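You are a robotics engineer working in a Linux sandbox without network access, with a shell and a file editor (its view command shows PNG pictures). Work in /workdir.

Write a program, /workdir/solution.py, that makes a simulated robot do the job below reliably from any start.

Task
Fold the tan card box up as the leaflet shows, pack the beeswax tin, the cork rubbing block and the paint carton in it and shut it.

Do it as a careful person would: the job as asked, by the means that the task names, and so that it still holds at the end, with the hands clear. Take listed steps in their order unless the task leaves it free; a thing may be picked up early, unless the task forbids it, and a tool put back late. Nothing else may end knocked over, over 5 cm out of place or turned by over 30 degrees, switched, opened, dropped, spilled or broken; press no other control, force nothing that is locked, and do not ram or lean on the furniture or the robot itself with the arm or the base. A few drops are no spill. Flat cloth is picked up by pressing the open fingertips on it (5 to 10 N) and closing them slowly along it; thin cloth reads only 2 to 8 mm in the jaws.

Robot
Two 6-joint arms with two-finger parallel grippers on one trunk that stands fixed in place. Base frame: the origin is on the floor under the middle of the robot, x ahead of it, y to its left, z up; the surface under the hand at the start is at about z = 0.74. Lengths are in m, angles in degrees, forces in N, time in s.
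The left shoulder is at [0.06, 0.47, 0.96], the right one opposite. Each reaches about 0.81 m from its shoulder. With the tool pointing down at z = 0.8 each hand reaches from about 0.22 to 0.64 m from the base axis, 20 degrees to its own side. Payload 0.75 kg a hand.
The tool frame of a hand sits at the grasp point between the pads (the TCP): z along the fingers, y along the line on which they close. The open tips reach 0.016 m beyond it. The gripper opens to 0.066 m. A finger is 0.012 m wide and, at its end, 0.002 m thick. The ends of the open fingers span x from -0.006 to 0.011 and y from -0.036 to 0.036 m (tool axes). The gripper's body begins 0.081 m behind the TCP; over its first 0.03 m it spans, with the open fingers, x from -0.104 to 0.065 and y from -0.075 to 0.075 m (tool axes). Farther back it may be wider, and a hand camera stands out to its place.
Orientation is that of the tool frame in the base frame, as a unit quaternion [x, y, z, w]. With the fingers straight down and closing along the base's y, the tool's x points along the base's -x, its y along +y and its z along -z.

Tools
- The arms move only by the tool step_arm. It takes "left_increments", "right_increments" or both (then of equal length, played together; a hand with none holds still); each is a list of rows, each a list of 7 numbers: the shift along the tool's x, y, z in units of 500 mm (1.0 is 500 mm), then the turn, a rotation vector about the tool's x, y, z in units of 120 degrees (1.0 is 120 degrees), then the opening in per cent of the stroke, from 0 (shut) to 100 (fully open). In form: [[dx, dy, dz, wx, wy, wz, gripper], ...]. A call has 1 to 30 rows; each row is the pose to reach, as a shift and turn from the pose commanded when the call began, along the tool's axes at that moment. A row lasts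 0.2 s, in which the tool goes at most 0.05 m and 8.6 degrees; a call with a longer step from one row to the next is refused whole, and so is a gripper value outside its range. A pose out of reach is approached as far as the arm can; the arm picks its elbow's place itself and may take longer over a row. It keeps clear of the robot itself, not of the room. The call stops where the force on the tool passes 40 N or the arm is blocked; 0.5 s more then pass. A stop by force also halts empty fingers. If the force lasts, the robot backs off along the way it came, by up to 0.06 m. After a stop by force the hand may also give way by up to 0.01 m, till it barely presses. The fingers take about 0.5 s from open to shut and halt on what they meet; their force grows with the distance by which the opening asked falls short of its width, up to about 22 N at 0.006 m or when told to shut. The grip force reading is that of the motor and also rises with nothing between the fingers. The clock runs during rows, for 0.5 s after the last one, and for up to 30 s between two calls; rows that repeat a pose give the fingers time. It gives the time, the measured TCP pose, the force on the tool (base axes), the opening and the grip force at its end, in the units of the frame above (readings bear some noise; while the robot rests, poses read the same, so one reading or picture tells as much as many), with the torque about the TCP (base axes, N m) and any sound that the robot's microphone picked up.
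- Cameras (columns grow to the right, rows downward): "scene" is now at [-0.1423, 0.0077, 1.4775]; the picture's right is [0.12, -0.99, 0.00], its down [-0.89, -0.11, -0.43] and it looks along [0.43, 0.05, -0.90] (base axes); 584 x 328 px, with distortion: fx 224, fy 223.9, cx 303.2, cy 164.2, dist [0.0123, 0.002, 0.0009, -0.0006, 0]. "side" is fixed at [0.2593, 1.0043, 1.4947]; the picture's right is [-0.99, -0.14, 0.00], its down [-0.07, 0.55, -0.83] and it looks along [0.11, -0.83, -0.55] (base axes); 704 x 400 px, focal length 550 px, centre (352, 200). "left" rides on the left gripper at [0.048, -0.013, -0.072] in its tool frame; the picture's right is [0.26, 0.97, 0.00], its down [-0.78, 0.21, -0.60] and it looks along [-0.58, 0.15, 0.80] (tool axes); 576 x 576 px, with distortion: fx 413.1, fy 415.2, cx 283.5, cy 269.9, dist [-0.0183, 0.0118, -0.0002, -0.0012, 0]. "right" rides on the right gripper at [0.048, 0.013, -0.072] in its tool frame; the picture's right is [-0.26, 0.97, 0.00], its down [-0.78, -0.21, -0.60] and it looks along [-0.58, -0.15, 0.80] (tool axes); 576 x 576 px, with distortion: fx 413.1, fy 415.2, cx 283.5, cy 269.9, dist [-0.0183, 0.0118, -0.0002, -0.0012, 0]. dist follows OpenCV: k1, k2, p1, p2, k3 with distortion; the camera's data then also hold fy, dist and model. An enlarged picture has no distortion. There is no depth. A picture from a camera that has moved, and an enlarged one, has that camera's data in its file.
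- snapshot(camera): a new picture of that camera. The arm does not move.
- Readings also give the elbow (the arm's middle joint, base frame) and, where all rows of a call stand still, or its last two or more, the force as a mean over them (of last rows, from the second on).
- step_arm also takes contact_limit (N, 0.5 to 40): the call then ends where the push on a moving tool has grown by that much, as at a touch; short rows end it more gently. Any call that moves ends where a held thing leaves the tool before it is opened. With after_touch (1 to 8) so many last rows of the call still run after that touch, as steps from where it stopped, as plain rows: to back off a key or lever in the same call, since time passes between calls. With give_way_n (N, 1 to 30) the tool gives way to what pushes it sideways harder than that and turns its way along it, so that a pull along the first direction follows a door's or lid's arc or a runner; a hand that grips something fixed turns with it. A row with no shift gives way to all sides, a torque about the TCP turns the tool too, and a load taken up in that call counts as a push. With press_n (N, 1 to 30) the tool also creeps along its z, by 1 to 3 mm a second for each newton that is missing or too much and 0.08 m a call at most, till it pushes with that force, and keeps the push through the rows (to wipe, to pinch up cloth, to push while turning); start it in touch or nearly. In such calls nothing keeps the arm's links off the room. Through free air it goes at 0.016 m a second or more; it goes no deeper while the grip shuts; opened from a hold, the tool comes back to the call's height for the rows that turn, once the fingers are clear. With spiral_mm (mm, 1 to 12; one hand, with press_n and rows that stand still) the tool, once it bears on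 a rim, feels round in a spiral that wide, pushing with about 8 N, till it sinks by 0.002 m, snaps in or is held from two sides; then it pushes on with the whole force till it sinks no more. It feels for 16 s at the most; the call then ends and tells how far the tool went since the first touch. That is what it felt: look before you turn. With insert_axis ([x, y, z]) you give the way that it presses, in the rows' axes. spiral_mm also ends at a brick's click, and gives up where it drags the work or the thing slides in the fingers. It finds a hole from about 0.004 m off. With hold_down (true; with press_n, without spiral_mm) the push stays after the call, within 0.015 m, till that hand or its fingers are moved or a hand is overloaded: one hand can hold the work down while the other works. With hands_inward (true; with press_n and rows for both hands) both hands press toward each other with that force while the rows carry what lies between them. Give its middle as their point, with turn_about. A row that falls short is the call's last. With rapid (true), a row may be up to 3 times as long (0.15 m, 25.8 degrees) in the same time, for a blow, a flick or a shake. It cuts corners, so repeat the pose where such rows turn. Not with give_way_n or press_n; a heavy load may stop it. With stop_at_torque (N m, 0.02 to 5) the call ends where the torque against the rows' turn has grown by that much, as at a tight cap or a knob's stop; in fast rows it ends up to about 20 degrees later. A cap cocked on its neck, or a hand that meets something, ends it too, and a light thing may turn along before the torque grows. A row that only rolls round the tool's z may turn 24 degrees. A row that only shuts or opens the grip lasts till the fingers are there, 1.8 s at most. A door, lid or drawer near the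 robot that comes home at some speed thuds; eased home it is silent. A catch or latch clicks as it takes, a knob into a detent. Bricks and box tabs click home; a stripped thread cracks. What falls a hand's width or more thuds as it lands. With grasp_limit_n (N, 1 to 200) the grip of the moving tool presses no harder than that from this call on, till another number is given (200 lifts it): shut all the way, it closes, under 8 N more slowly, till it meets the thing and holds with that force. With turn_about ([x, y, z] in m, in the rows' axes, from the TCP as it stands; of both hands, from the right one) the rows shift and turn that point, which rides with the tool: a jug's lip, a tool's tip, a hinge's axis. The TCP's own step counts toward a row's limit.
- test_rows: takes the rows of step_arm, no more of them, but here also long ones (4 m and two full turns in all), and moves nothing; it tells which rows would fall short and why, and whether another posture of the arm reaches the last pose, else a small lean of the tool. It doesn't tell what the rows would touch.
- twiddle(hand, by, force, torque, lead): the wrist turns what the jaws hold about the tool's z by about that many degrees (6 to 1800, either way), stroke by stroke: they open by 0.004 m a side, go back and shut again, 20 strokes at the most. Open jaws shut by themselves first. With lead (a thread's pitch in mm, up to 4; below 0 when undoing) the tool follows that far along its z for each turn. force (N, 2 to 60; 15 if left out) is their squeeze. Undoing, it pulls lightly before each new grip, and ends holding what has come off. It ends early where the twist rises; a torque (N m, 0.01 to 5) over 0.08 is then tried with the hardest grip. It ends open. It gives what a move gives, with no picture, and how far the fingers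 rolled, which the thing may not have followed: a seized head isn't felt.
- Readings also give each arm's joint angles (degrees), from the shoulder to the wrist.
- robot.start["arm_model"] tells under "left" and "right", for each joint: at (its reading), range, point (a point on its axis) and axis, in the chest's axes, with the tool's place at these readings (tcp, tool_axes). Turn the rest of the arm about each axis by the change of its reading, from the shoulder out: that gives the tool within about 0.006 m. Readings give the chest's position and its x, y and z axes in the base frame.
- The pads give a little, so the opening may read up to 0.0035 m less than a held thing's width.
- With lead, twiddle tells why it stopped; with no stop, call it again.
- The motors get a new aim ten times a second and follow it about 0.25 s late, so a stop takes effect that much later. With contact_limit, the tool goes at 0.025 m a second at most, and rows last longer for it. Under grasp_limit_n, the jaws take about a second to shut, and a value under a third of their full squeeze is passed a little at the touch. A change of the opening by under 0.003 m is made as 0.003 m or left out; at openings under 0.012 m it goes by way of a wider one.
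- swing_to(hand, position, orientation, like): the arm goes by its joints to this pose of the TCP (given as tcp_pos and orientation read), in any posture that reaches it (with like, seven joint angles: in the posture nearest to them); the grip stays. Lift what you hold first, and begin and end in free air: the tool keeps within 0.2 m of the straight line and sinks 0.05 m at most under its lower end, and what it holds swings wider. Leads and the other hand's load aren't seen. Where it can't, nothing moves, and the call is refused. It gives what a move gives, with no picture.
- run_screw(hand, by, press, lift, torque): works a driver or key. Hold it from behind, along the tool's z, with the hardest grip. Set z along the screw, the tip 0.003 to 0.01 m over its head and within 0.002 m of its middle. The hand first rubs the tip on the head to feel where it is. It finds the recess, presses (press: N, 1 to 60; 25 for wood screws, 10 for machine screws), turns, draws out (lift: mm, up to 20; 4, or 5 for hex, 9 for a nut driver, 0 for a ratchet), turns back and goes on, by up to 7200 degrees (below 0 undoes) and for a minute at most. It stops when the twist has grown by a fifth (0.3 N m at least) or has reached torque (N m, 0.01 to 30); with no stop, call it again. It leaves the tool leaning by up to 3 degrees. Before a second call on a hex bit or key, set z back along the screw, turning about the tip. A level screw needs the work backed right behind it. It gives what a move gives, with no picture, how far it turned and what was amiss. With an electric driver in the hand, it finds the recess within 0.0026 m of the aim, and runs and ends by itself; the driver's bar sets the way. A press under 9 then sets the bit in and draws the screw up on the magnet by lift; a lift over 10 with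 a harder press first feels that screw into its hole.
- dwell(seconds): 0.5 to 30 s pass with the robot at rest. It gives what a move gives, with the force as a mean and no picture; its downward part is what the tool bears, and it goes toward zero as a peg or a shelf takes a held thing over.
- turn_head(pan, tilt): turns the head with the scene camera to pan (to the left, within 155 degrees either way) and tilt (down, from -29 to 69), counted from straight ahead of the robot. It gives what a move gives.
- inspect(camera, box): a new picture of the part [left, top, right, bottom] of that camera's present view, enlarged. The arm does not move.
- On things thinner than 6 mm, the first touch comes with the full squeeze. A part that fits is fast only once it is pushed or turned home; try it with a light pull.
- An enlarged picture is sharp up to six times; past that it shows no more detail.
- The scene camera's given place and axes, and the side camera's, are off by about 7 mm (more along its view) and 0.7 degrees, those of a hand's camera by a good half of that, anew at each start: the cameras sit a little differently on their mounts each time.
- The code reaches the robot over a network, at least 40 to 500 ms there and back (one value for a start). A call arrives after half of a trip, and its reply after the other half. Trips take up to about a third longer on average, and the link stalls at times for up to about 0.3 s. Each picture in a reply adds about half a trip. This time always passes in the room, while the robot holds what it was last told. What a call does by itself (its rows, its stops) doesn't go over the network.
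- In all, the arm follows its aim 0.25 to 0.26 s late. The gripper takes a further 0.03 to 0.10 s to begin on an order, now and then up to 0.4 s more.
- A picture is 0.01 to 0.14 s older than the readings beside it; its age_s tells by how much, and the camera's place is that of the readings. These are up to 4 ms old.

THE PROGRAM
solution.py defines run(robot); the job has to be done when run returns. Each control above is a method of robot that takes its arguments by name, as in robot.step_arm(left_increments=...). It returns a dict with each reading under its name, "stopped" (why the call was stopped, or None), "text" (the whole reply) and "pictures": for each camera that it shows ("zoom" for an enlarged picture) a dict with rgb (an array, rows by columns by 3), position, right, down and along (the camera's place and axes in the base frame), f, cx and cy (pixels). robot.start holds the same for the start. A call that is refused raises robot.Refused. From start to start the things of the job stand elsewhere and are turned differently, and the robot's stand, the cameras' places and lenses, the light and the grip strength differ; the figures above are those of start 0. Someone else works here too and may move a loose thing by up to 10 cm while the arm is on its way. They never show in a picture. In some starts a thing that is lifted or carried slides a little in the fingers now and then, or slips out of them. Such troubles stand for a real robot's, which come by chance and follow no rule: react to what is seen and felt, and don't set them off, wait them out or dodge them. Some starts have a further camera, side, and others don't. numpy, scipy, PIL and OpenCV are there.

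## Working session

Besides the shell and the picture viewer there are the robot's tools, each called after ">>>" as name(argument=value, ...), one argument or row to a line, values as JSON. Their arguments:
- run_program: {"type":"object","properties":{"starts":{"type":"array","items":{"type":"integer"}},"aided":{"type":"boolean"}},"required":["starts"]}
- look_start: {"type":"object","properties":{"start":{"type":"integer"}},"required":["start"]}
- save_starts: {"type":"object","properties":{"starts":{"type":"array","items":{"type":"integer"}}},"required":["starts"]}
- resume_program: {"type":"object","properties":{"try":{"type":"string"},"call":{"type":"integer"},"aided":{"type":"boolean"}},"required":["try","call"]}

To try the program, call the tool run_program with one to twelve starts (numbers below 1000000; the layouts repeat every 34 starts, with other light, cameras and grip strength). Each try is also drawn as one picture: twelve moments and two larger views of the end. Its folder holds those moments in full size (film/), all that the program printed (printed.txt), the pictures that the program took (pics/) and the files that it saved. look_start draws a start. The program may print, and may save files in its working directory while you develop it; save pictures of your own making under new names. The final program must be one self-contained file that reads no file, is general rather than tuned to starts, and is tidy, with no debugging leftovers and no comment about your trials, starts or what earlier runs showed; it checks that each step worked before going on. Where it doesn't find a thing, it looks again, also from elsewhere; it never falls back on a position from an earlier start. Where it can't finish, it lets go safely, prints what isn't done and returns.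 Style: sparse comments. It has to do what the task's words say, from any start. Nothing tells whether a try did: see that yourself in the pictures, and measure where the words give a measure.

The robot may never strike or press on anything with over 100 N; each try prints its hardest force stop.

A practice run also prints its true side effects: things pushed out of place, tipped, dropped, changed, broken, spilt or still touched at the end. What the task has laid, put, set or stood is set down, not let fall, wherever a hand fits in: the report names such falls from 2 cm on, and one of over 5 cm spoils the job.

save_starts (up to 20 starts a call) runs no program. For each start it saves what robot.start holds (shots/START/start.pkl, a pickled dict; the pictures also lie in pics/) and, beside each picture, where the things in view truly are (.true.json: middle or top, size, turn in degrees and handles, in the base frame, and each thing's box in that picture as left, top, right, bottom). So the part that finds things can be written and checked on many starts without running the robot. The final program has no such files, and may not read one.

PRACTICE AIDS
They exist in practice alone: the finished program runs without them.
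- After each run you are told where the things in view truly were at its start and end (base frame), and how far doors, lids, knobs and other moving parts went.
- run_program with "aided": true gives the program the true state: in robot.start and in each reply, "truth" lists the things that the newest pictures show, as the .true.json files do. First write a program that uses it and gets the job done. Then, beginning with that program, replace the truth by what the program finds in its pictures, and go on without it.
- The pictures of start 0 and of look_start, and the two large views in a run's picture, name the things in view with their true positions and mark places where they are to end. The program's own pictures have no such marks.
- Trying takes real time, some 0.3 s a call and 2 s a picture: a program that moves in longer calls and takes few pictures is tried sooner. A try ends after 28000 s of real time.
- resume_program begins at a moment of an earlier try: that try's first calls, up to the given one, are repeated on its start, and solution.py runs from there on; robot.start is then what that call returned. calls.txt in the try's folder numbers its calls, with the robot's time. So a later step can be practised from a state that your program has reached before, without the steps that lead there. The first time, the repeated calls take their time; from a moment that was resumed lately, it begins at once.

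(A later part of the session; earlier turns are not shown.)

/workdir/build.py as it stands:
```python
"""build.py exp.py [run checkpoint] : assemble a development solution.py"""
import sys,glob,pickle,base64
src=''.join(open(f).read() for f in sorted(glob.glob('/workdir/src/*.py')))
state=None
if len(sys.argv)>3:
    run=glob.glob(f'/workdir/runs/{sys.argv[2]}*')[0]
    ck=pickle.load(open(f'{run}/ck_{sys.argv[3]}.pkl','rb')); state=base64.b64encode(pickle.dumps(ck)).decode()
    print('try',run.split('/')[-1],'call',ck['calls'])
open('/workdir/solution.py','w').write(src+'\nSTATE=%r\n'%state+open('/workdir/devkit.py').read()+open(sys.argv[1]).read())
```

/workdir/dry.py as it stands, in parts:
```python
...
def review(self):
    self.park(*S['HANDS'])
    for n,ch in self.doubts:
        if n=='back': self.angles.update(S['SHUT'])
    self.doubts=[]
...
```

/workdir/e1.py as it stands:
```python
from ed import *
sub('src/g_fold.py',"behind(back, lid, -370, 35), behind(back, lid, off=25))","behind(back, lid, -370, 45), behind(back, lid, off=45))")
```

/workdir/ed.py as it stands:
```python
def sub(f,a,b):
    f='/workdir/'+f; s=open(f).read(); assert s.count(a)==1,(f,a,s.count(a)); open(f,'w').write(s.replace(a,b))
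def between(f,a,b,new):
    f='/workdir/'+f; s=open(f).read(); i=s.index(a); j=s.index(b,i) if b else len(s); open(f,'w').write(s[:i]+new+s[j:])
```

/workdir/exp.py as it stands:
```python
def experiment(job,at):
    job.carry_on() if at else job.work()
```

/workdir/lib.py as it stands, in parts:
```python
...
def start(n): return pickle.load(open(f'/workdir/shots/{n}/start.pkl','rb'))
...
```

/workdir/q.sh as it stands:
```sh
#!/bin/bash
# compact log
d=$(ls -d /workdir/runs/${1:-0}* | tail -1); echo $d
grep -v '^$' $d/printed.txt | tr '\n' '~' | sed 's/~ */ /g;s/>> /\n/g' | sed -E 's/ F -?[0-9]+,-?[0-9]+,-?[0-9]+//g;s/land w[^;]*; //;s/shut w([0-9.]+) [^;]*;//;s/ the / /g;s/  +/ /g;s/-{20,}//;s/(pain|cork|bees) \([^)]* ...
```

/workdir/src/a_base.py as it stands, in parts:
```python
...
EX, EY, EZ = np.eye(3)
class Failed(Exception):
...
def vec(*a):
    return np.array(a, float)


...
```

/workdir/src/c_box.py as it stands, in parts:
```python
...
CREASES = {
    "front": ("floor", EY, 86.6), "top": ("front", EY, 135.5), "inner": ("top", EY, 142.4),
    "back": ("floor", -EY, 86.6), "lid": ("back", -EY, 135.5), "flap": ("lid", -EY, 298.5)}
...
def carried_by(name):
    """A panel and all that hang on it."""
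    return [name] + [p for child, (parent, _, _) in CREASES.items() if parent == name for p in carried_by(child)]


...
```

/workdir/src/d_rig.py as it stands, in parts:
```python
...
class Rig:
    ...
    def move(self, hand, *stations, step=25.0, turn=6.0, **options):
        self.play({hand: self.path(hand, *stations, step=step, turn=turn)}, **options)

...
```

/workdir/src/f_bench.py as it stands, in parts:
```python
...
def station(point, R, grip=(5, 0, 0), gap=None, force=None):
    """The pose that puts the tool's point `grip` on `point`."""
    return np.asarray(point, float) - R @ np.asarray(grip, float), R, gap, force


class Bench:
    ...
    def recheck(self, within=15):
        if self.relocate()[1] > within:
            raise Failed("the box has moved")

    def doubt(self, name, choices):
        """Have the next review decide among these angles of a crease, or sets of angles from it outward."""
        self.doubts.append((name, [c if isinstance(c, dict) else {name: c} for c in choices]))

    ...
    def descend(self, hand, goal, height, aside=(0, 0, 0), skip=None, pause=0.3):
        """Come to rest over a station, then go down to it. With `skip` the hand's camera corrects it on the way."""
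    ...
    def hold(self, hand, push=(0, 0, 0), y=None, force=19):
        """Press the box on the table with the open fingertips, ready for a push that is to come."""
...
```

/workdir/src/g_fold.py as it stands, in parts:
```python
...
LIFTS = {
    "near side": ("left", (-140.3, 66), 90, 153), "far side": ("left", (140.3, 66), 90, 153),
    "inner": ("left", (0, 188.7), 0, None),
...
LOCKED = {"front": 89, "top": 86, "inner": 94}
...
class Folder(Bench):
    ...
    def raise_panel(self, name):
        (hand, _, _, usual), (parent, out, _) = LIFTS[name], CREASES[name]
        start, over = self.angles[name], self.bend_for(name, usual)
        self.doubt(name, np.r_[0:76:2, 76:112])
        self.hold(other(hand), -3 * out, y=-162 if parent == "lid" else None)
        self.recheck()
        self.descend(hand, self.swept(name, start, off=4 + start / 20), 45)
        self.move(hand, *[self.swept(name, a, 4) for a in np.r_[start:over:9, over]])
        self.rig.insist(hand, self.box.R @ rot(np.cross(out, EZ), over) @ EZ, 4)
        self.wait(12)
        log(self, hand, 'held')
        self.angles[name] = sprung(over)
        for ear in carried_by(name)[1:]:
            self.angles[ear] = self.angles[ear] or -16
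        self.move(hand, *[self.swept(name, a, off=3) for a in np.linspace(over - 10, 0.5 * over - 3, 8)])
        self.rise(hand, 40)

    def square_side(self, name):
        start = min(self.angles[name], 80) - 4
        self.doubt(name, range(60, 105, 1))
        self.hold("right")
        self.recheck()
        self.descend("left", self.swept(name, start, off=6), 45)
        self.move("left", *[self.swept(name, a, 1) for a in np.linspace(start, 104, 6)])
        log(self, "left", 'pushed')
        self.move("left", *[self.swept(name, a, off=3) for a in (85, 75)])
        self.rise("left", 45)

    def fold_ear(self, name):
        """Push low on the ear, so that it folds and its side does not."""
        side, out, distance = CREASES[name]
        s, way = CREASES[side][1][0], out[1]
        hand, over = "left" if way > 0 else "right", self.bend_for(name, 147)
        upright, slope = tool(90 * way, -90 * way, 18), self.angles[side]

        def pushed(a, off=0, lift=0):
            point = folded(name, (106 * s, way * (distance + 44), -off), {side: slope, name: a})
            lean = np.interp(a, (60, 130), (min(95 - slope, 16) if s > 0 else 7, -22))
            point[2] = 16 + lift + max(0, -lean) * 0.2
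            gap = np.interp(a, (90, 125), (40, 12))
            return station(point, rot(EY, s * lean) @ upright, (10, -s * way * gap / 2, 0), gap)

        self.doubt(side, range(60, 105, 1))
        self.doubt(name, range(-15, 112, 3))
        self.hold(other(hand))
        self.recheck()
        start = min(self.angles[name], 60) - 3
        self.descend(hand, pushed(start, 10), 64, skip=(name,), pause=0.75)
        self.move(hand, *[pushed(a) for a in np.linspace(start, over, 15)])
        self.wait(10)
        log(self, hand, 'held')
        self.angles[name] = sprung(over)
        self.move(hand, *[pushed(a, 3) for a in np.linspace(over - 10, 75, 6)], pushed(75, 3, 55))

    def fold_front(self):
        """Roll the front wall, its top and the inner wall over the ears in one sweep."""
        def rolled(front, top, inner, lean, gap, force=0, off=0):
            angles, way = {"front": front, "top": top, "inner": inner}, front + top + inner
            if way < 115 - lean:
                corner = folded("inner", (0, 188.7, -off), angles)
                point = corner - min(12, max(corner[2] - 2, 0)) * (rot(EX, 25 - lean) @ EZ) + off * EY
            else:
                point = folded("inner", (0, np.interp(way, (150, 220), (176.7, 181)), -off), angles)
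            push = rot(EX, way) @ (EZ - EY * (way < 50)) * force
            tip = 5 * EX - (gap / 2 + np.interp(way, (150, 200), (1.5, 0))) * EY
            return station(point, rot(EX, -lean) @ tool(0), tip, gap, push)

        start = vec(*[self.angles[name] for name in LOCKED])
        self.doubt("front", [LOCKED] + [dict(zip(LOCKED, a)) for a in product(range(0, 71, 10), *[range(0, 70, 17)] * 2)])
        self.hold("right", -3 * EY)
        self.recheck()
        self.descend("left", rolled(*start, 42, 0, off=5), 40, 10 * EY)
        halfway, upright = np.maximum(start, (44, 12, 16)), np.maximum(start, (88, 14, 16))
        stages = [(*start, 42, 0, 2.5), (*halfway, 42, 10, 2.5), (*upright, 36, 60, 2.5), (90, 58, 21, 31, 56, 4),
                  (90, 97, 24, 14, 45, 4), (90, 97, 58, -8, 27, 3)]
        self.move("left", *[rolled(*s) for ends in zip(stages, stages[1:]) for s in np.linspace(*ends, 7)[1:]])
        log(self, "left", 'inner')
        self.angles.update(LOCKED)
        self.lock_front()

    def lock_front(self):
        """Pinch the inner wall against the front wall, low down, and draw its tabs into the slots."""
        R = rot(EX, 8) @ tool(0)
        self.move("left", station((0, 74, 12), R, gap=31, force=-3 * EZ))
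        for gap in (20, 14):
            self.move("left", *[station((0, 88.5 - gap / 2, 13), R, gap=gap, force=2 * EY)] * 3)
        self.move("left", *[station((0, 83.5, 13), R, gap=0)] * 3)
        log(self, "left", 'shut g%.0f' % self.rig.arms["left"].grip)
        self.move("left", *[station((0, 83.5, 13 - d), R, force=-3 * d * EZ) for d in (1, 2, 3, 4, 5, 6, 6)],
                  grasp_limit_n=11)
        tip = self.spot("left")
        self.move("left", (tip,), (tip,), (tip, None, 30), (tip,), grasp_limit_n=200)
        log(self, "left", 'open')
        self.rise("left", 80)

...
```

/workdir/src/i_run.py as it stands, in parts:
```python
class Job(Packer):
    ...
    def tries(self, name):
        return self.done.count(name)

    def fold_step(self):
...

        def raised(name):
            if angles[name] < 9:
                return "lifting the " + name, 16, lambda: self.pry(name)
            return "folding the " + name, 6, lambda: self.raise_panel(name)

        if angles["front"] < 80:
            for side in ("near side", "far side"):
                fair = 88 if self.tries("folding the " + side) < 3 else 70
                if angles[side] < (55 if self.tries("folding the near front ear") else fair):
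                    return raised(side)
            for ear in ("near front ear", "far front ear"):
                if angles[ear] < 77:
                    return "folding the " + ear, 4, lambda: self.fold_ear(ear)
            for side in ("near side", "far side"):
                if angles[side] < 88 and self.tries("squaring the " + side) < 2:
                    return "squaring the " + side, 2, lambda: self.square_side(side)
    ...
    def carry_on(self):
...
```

```bash
cd /workdir && python3 - <<'E'
from ed import *
sub('src/g_fold.py','''(-140.3, 66), 90, 153), "far side": ("left", (140.3, 66), 90, 153),''','''(-140.3, 66), 90, 149), "far side": ("left", (140.3, 66), 90, 154),''')
sub('src/g_fold.py','''        for ear in carried_by(name)[1:]:
            self.angles[ear] = self.angles[ear] or -16
''','''        for ear in carried_by(name)[1:]:
            self.angles[ear] = -18
            self.doubt(ear, range(-48, 1, 2))
''')
sub('src/g_fold.py','np.linspace(start, 104, 6)','np.linspace(start, 101, 6)')
sub('src/g_fold.py','self.doubt(name, range(-15, 112, 3))','self.doubt(name, range(-48, 112, 3))')
sub('src/g_fold.py','pushed(start, 10), 64','pushed(start, 12), 64')
sub('src/i_run.py','fair = 88 if','fair = 89 if')
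between('src/g_fold.py','        start = vec(*[self.angles[name] for name in LOCKED])','        self.move("left", *[rolled(*s) for ends','''        _, top, inner = start = vec(*[self.angles[name] for name in LOCKED])
        sprung_back = [*product(range(0, 57, 4), (3, 12), (6, 14, 22)), *product((42, 51), range(10, 60, 7), range(15, 80, 6))]
        self.doubt("front", [LOCKED] + [dict(zip(LOCKED, a)) for a in sprung_back])
        if start.sum() < 125:
            halfway, upright = np.maximum(start, (44, 12, 16)), np.maximum(start, (88, 14, 16))
            stages = [(*start, 42, 0, 2.5, 0), (*halfway, 42, 10, 2.5, 0), (*upright, 36, 60, 2.5, 0),
                      (90, 58, 21, 31, 56, 4, 0), (90, 97, 24, 14, 45, 4, 0)]
        else:
            # Half rolled already: the outer finger has to push the front wall up.
            stages = [(*start, 45, 60, 0, 8), (70, top, inner, 32, 48, 0, 8), (89, top, inner, 15, 45, 0, 5)]
        stages.append((90, 97, 58, -8, 27, 3, 0))
        self.hold("right", -3 * EY)
        self.recheck()
        self.descend("left", rolled(*stages[0][:5], off=stages[0][6] + 5), 40, 10 * EY)
''')
sub('src/g_fold.py','def rolled(front, top, inner, lean, gap, force=0, off=0):','def rolled(front, top, inner, lean, gap, force, off):')
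sub('src/g_fold.py','rolled(*stages[0][:5], off=stages[0][6] + 5)','rolled(*stages[0][:5], 0, stages[0][6] + 5)')
E
cat > x1.py <<'E'
def hook(job):
    if job.tries('seating the front wall'): raise Failed('enough')
def experiment(job,at):
    for n in CREASES:
        if 'ear' in n.split(): job.doubt(n,range(-48,1,2))
    job.review(); job.carry_on()
E
python3 build.py exp.py && python3 dry.py 4 | grep -v '^4'; ./q.sh 073_start0 200 | grep -E 'folding (near|far) side'; python3 build.py x1.py 073_start0 170
```

```text
 ! {'ldeck': 14, 'rdeck': 14} fold_ear:1129 descend:948
 ! {'ltable': 15} fold_front:1162 descend:948
 ! {'hands': 15} fold_front:1166 lock_front:1171
folding near side held m 2,0,-1 w66 RS=155 RFE=-60 RBE=-60 = (390,37,-0.8) near side 92(92) RFE=-33 #119 
folding far side held m 3,0,1 w66 LS=146 LFE=-27 LBE=-27 = (372,48,1.3) far side 89(87) #170 
try 073_start0 call 170
```

>>> resume_program(
  try="073_start0",
  call=170,
  aided=true,
)

```text
start 0: the program ran to its end; ended at 663 s after 152 calls; force stops 0; side effects: none; picture: runs/074_start0/film.png
truly, at the start (base frame, m): tan card box middle [0.313, -0.031, 0.741], turned -178.0 degrees; beeswax tin middle [0.497, 0.124, 0.75], turned 24.0 degrees; tan card box inside top [0.313, -0.032, 0.743], turned -178.0 degrees; cork rubbing block middle [0.568, -0.062, 0.75], turned -152.0 degrees; paint carton middle [0.464, 0.262, 0.75], turned -45.0 degrees; tan card box back wall middle [0.317, -0.142, 0.741], turned to -0.0 degrees (shut 90.0, open 0.0); tan card box left back ear middle [0.433, -0.137, 0.741], turned to 0.0 degrees (shut 90.0, open 0.0); tan card box lid middle [0.321, -0.248, 0.741], turned to 0.0 degrees (shut 90.0, open 0.0); tan card box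 left side middle [0.429, -0.026, 0.741], turned to 0.0 degrees (shut 90.0, open 0.0); tan card box right back ear middle [0.201, -0.146, 0.741], turned to 0.0 degrees (shut 90.0, open 0.0); tan card box left lid wing middle [0.427, -0.247, 0.741], turned to 0.0 degrees (shut 90.0, open 0.0); tan card box right side middle [0.197, -0.035, 0.741], turned to 0.0 degrees (shut 90.0, open 0.0); tan card box right lid wing middle [0.215, -0.255, 0.741], turned to 0.0 degrees (shut 90.0, open 0.0); tan card box front wall middle [0.308, 0.08, 0.741], turned to -0.0 degrees (shut 90.0, open 0.0); tan card box left front ear middle [0.424, 0.086, 0.741], turned to -0.0 degrees (shut 90.0, open 0.0); tan card box lid flap middle [0.325, -0.349, 0.741], turned to 0.0 degrees (shut 90.0, open 0.0)
truly, at the end (base frame, m): tan card box middle [0.378, 0.041, 0.742], turned -179.0 degrees; beeswax tin middle [0.575, 0.188, 0.75], turned 34.0 degrees; tan card box inside top [0.378, 0.04, 0.743], turned -179.0 degrees; cork rubbing block middle [0.587, -0.055, 0.75], turned -157.0 degrees; paint carton middle [0.479, 0.289, 0.75], turned -41.0 degrees; tan card box lid flap middle [0.382, -0.277, 0.742], turned to 0.2 degrees (shut 90.0, open 0.0); tapered walnut key middle [0.532, 0.411, 0.757], turned -90.0 degrees; tapered walnut key middle [0.532, 0.453, 0.757], turned -90.0 degrees; tapered walnut key middle [0.532, 0.495, 0.757], turned -90.0 degrees; tan card box right lid wing middle [0.274, -0.18, 0.742], turned to 0.2 degrees (shut 90.0, open 0.0); pin rest middle [0.532, 0.495, 0.747], turned -90.0 degrees; tan card box lid middle [0.38, -0.176, 0.741], turned to 0.1 degrees (shut 90.0, open 0.0); walnut treadle bar middle [0.532, 0.537, 0.756], turned -90.0 degrees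; tan card box wall top middle [0.377, 0.125, 0.791], turned to 83.2 degrees (shut 90.0, open 0.0); brass pivot pin middle [0.529, 0.579, 0.756], turned -90.0 degrees; tan card box right front ear middle [0.314, 0.124, 0.766], turned to 89.6 degrees (shut 90.0, open 0.0)
truly, parts that move: tan card box back wall turns from 90 (shut) to 0 (open) degrees: -0 at the start, -0.5 to 0.4 on the way, -0.1 at the end; tan card box left back ear turns from 90 (shut) to 0 (open) degrees: 0 at the start, -27.1 to 0.1 on the way, -11.8 at the end; tan card box lid turns from 90 (shut) to 0 (open) degrees: 0 at the start, -0.3 to 0.3 on the way, 0.1 at the end; tan card box left side turns from 90 (shut) to 0 (open) degrees: 0 at the start, -0.1 to 145.9 on the way, 89.4 at the end; tan card box right back ear turns from 90 (shut) to 0 (open) degrees: 0 at the start, -60.2 to 0 on the way, -32.3 at the end; tan card box left lid wing turns from 90 (shut) to 0 (open) degrees: 0 at the start, 0 to 0.3 on the way, 0.2 at the end; tan card box right side turns from 90 (shut) to 0 (open) degrees: 0 at the start, 0 to 155.1 on the way, 90 at the end; tan card box right lid wing turns from 90 (shut) to 0 (open) degrees: 0 at the start, 0 to 0.2 on the way, 0.2 at the end

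  = (372,48,1.2) far front ear -10(-12) far back ear -10(-12) near front ear -34(-32) near back ear -34(-32) box=371,48,1 RFE=-32 WT=1 #171 
>> folding the near front ear sight 40 [ 2.3 -0.9  1.4] {left hand out of reach, approached as far as the arm can: row 3 (row 3: the arm would meet the robot's body; short by 0.006 m and 0.0 degrees)} (short 0.006) Trouble in folding the near front ear: something is in the left hand's way

  = (368,47,1.3) near side 93(92) near front ear -33(-32) box=367,47,1 #186 
  pain (479,289,-42.0) 0.97 e[0. 0.] cork (586,-53,22.0) 0.97 e[-1.  2.] bees (575,188,-102.0) 0.99 e[0. 0.] 
>> moving the box to fold it 
  = (378,47,0.6) box=377,47,1 #201 
>> folding the near front ear sight 26 [ 1.3 -1.2  0.6] 
  held m -2,5,-5 w12 F 0,2,1 LS=87 RS=84 LFE=-12 RFE=146 LBE=-12 RBE=-32 
  = (379,47,0.3) near side 83(83) near front ear 87(86) box=378,47,0 RFE=86 #220 
>> folding the far front ear sight 24 [-0.  -1.6  0.2] 
  held m -3,1,-5 w13 F -5,3,3 LS=80 RS=83 LFE=144 
  = (379,46,0.4) far side 82(79) far front ear 96(85) box=378,46,0 #239 
>> squaring the near side 
  pushed m -6,-2,-2 w66 F -11,7,6 box=378,47,0 LS=79 RS=92 LFE=85 
  = (379,46,0.3) near side 93(92) box=378,46,0 #256 
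>> squaring the far side 
  pushed m 3,3,-4 w66 F 17,-8,-4 box=377,47,1 LS=92 
  = (378,47,0.9) far side 89(87)  #273 
>> lifting the inner wall sight 35 [-11.   -3.8   9. ] land w65.9 g1 in 126.7,5.0 out 192.4,0.0 Fz17; shut w60.8 g8 in 129.6,2.4 out 190.3,-0.2 Fz25; 
  up from 61 ff7 m 2,0,1 w58 F -8,18,28 box=378,43,1 LS=87 WT=16 IW=26 
  = (379,41,1.1) inner 14(10) box=378,41,1 WT=3 IW=10 #290 
>> folding the front wall 
  inner m -3,1,-2 w26 F -8,8,7 LS=90 RS=90 LFE=90 RFE=90 FW=89 WT=97 IW=62 (slipped off) 
  shut g22 m 1,-1,3 w9 F -1,2,5 box=379,41,1 LS=89 FW=90 WT=69 IW=111 [heard click, click] 
  open m 2,-4,4 w30 F -6,7,1 WT=79 IW=100 
  = (379,41,0.7) front 89(90) top 86(79) inner 94(100) box=378,41,1 #312 
>> seating the front wall 
  pressed m -1,2,0 w50 F 7,-6,24 WT=83 IW=96 
  = (378,41,0.8)  #322 
FAILED enough ['experiment:1760', 'carry_on:1631', 'stage:1691'] 
clock 662 real 353 cpu 10
```

```bash
cd /workdir && python3 - <<'E'
from ed import *
sub('src/g_fold.py','gap = np.interp(a, (90, 125), (40, 12))','gap = np.interp(a, (0, 40, 90, 125), (62, 40, 40, 12))')
E
cat > x1.py <<'E'
def hook(job):
    if job.tries('seating the front wall') or job.tries('folding the front wall')>2: raise Failed('enough')
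def experiment(job,at):
    job.carry_on()
E
python3 build.py exp.py && python3 dry.py 4 | grep -v '^4'; python3 build.py x1.py 064_start0 383
```

```text
 ! {'ltable': 15} fold_front:1162 descend:948
 ! {'hands': 15} fold_front:1166 lock_front:1171
try 064_start0 call 383
```

>>> resume_program(
  try="064_start0",
  call=383,
  aided=true,
)

```text
start 0: the program ran to its end; ended at 964 s after 89 calls; force stops 2, the hardest at 40 N; side effects: none; picture: runs/075_start0/film.png
truly, at the start (base frame, m): tan card box middle [0.313, -0.031, 0.741], turned -178.0 degrees; beeswax tin middle [0.497, 0.124, 0.75], turned 24.0 degrees; tan card box inside top [0.313, -0.032, 0.743], turned -178.0 degrees; cork rubbing block middle [0.568, -0.062, 0.75], turned -152.0 degrees; paint carton middle [0.464, 0.262, 0.75], turned -45.0 degrees; tan card box back wall middle [0.317, -0.142, 0.741], turned to -0.0 degrees (shut 90.0, open 0.0); tan card box left back ear middle [0.433, -0.137, 0.741], turned to 0.0 degrees (shut 90.0, open 0.0); tan card box lid middle [0.321, -0.248, 0.741], turned to 0.0 degrees (shut 90.0, open 0.0); tan card box left side middle [0.429, -0.026, 0.741], turned to 0.0 degrees (shut 90.0, open 0.0); tan card box right back ear middle [0.201, -0.146, 0.741], turned to 0.0 degrees (shut 90.0, open 0.0); tan card box left lid wing middle [0.427, -0.247, 0.741], turned to 0.0 degrees (shut 90.0, open 0.0); tan card box right side middle [0.197, -0.035, 0.741], turned to 0.0 degrees (shut 90.0, open 0.0); tan card box right lid wing middle [0.215, -0.255, 0.741], turned to 0.0 degrees (shut 90.0, open 0.0); tan card box front wall middle [0.308, 0.08, 0.741], turned to -0.0 degrees (shut 90.0, open 0.0); tan card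 box left front ear middle [0.424, 0.086, 0.741], turned to -0.0 degrees (shut 90.0, open 0.0); tan card box lid flap middle [0.325, -0.349, 0.741], turned to 0.0 degrees (shut 90.0, open 0.0)
truly, at the end (base frame, m): tan card box middle [0.366, 0.042, 0.742], turned -179.0 degrees; beeswax tin middle [0.576, 0.187, 0.75], turned 33.0 degrees; tan card box inside top [0.366, 0.04, 0.743], turned -179.0 degrees; cork rubbing block middle [0.589, -0.057, 0.75], turned -155.0 degrees; paint carton middle [0.479, 0.291, 0.75], turned -41.0 degrees; tan card box lid flap middle [0.373, -0.276, 0.742], turned to 0.2 degrees (shut 90.0, open 0.0); tapered walnut key middle [0.532, 0.411, 0.757], turned -90.0 degrees; tapered walnut key middle [0.532, 0.453, 0.757], turned -90.0 degrees; tan card box wall top middle [0.363, 0.159, 0.784], turned to 31.6 degrees (shut 90.0, open 0.0); tapered walnut key middle [0.532, 0.495, 0.757], turned -90.0 degrees; tan card box inner wall middle [0.364, 0.137, 0.796], turned to 73.8 degrees (shut 90.0, open 0.0); tan card box right lid wing middle [0.265, -0.181, 0.742], turned to 0.2 degrees (shut 90.0, open 0.0); tan card box lid middle [0.371, -0.175, 0.741], turned to 0.0 degrees (shut 90.0, open 0.0); pin rest middle [0.532, 0.495, 0.747], turned -90.0 degrees; walnut treadle bar middle [0.532, 0.537, 0.756], turned -90.0 degrees; tan card box front wall middle [0.363, 0.144, 0.761], turned to 52.1 degrees (shut 90.0, open 0.0)
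truly, parts that move: tan card box back wall turns from 90 (shut) to 0 (open) degrees: -0 at the start, -0 to 2.5 on the way, -0 at the end; tan card box left back ear turns from 90 (shut) to 0 (open) degrees: 0 at the start, -5.8 to 0 on the way, -5.8 at the end; tan card box lid turns from 90 (shut) to 0 (open) degrees: 0 at the start, -0.3 to 5.3 on the way, 0 at the end; tan card box left side turns from 90 (shut) to 0 (open) degrees: 0 at the start, 0 to 87.9 on the way, 85.1 at the end; tan card box right back ear turns from 90 (shut) to 0 (open) degrees: 0 at the start, -0.5 to 0 on the way, -0.2 at the end; tan card box left lid wing turns from 90 (shut) to 0 (open) degrees: 0 at the start, 0 to 0.1 on the way, 0.1 at the end; tan card box right side turns from 90 (shut) to 0 (open) degrees: 0 at the start, 0 to 87.9 on the way, 81.8 at the end; tan card box right lid wing turns from 90 (shut) to 0 (open) degrees: 0 at the start, 0 to 0.2 on the way, 0.2 at the end
#383 
>> folding the front wall 
  inner m 1,0,3 w27 F -7,6,8 box=379,38,-3 LS=87 RS=87 LFE=89 RFE=89 LBE=-6 FW=88 WT=58 IW=97 (slipped off) 
  shut g22 m 0,0,-1 w9 F 8,-8,-1 box=379,39,-3 LS=88 RS=88 LFE=90 RFE=90 FW=91 IW=121 
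  open m 0,-2,1 w31 F -5,6,3 FW=89 WT=51 IW=111 
  = (379,39,-2.7) front 51(52) top 31(33) inner 75(70) box=378,39,-3 RFE=86 WT=33 IW=70 #405 
>> folding the front wall 
  inner m 4,-4,19 w31 F -13,12,23 LS=85 RS=84 LFE=92 RFE=92 FW=91 WT=30 IW=102 
  shut g19 m -4,-5,-5 w27 F 8,-18,-11 box=374,43,-2 TILT1 LS=86 RS=86 LFE=90 RFE=90 FW=90 IW=120 BW=1 
  open m 0,3,1 w29 F -7,8,6 box=374,43,-2 LS=87 RS=87 WT=40 IW=116 BW=0 Trouble in folding the front wall: stopped in row 4 (left hand): the force on the tool passed its limit at 40 N (the readings

  = (370,46,0.1) front 51(52) top 24(25) inner 75(70) box=369,46,0 FW=52 WT=25 IW=70 #430 
  pain (479,291,-40.0) 0.97 e[0. 0.] cork (589,-55,24.0) 0.96 e[0. 2.] bees (575,187,-102.0) 0.99 e[-1.  0.] 
>> moving the box to fold it [reloc err [0.5 0.3 0.1] 0.70] 
  = (377,46,0.1) box=377,46,0 FW=46 WT=28 IW=67 #446 
>> folding the front wall [reloc err [1.  2.2 0.1] 0.64] 
  inner m 1,-3,4 w28 F -4,2,10 box=379,50,0 LS=86 RS=86 FW=89 WT=45 IW=108 
  shut g20 m -7,-6,-8 w22 F 9,-19,-10 box=376,53,1 LS=87 RS=87 FW=90 WT=35 IW=124 
  open m 0,3,1 w29 F -1,4,15 box=375,53,1 WT=36 IW=123 Trouble in folding the front wall: stopped in row 4 (left hand): the force on the tool passed its limit at 40 N (the readings

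  = (367,42,1.3) front 51(52) top 31(32) inner 75(74) box=366,42,1 FW=52 WT=32 IW=74 #472 
FAILED enough ['experiment:1758', 'carry_on:1631', 'stage:1691'] 
clock 964 real 232 cpu 11
```

```bash
cd /workdir && python3 - <<'E'
from ed import *
sub('src/g_fold.py','''        self.move("left", *[station((0, 83.5, 13 - d), R, force=-3 * d * EZ) for d in (1, 2, 3, 4, 5, 6, 6)],
                  grasp_limit_n=11)
''','''        if self.rig.arms["left"].width < 14:
            self.move("left", *[station((0, 83.5, 13 - d), R, force=-3 * d * EZ) for d in (1, 2, 3, 4, 5, 6, 6)],
                      grasp_limit_n=11)
''')
sub('src/g_fold.py','(tip, None, 30), (tip,), grasp_limit_n=200)','(tip, None, self.rig.arms["left"].width + 20), (tip,), grasp_limit_n=200)')
E
python3 build.py exp.py && python3 dry.py 4 | grep -v '^4'
```

```text
 ! {'ltable': 15} fold_front:1162 descend:948
 ! {'hands': 15} fold_front:1166 lock_front:1171
```

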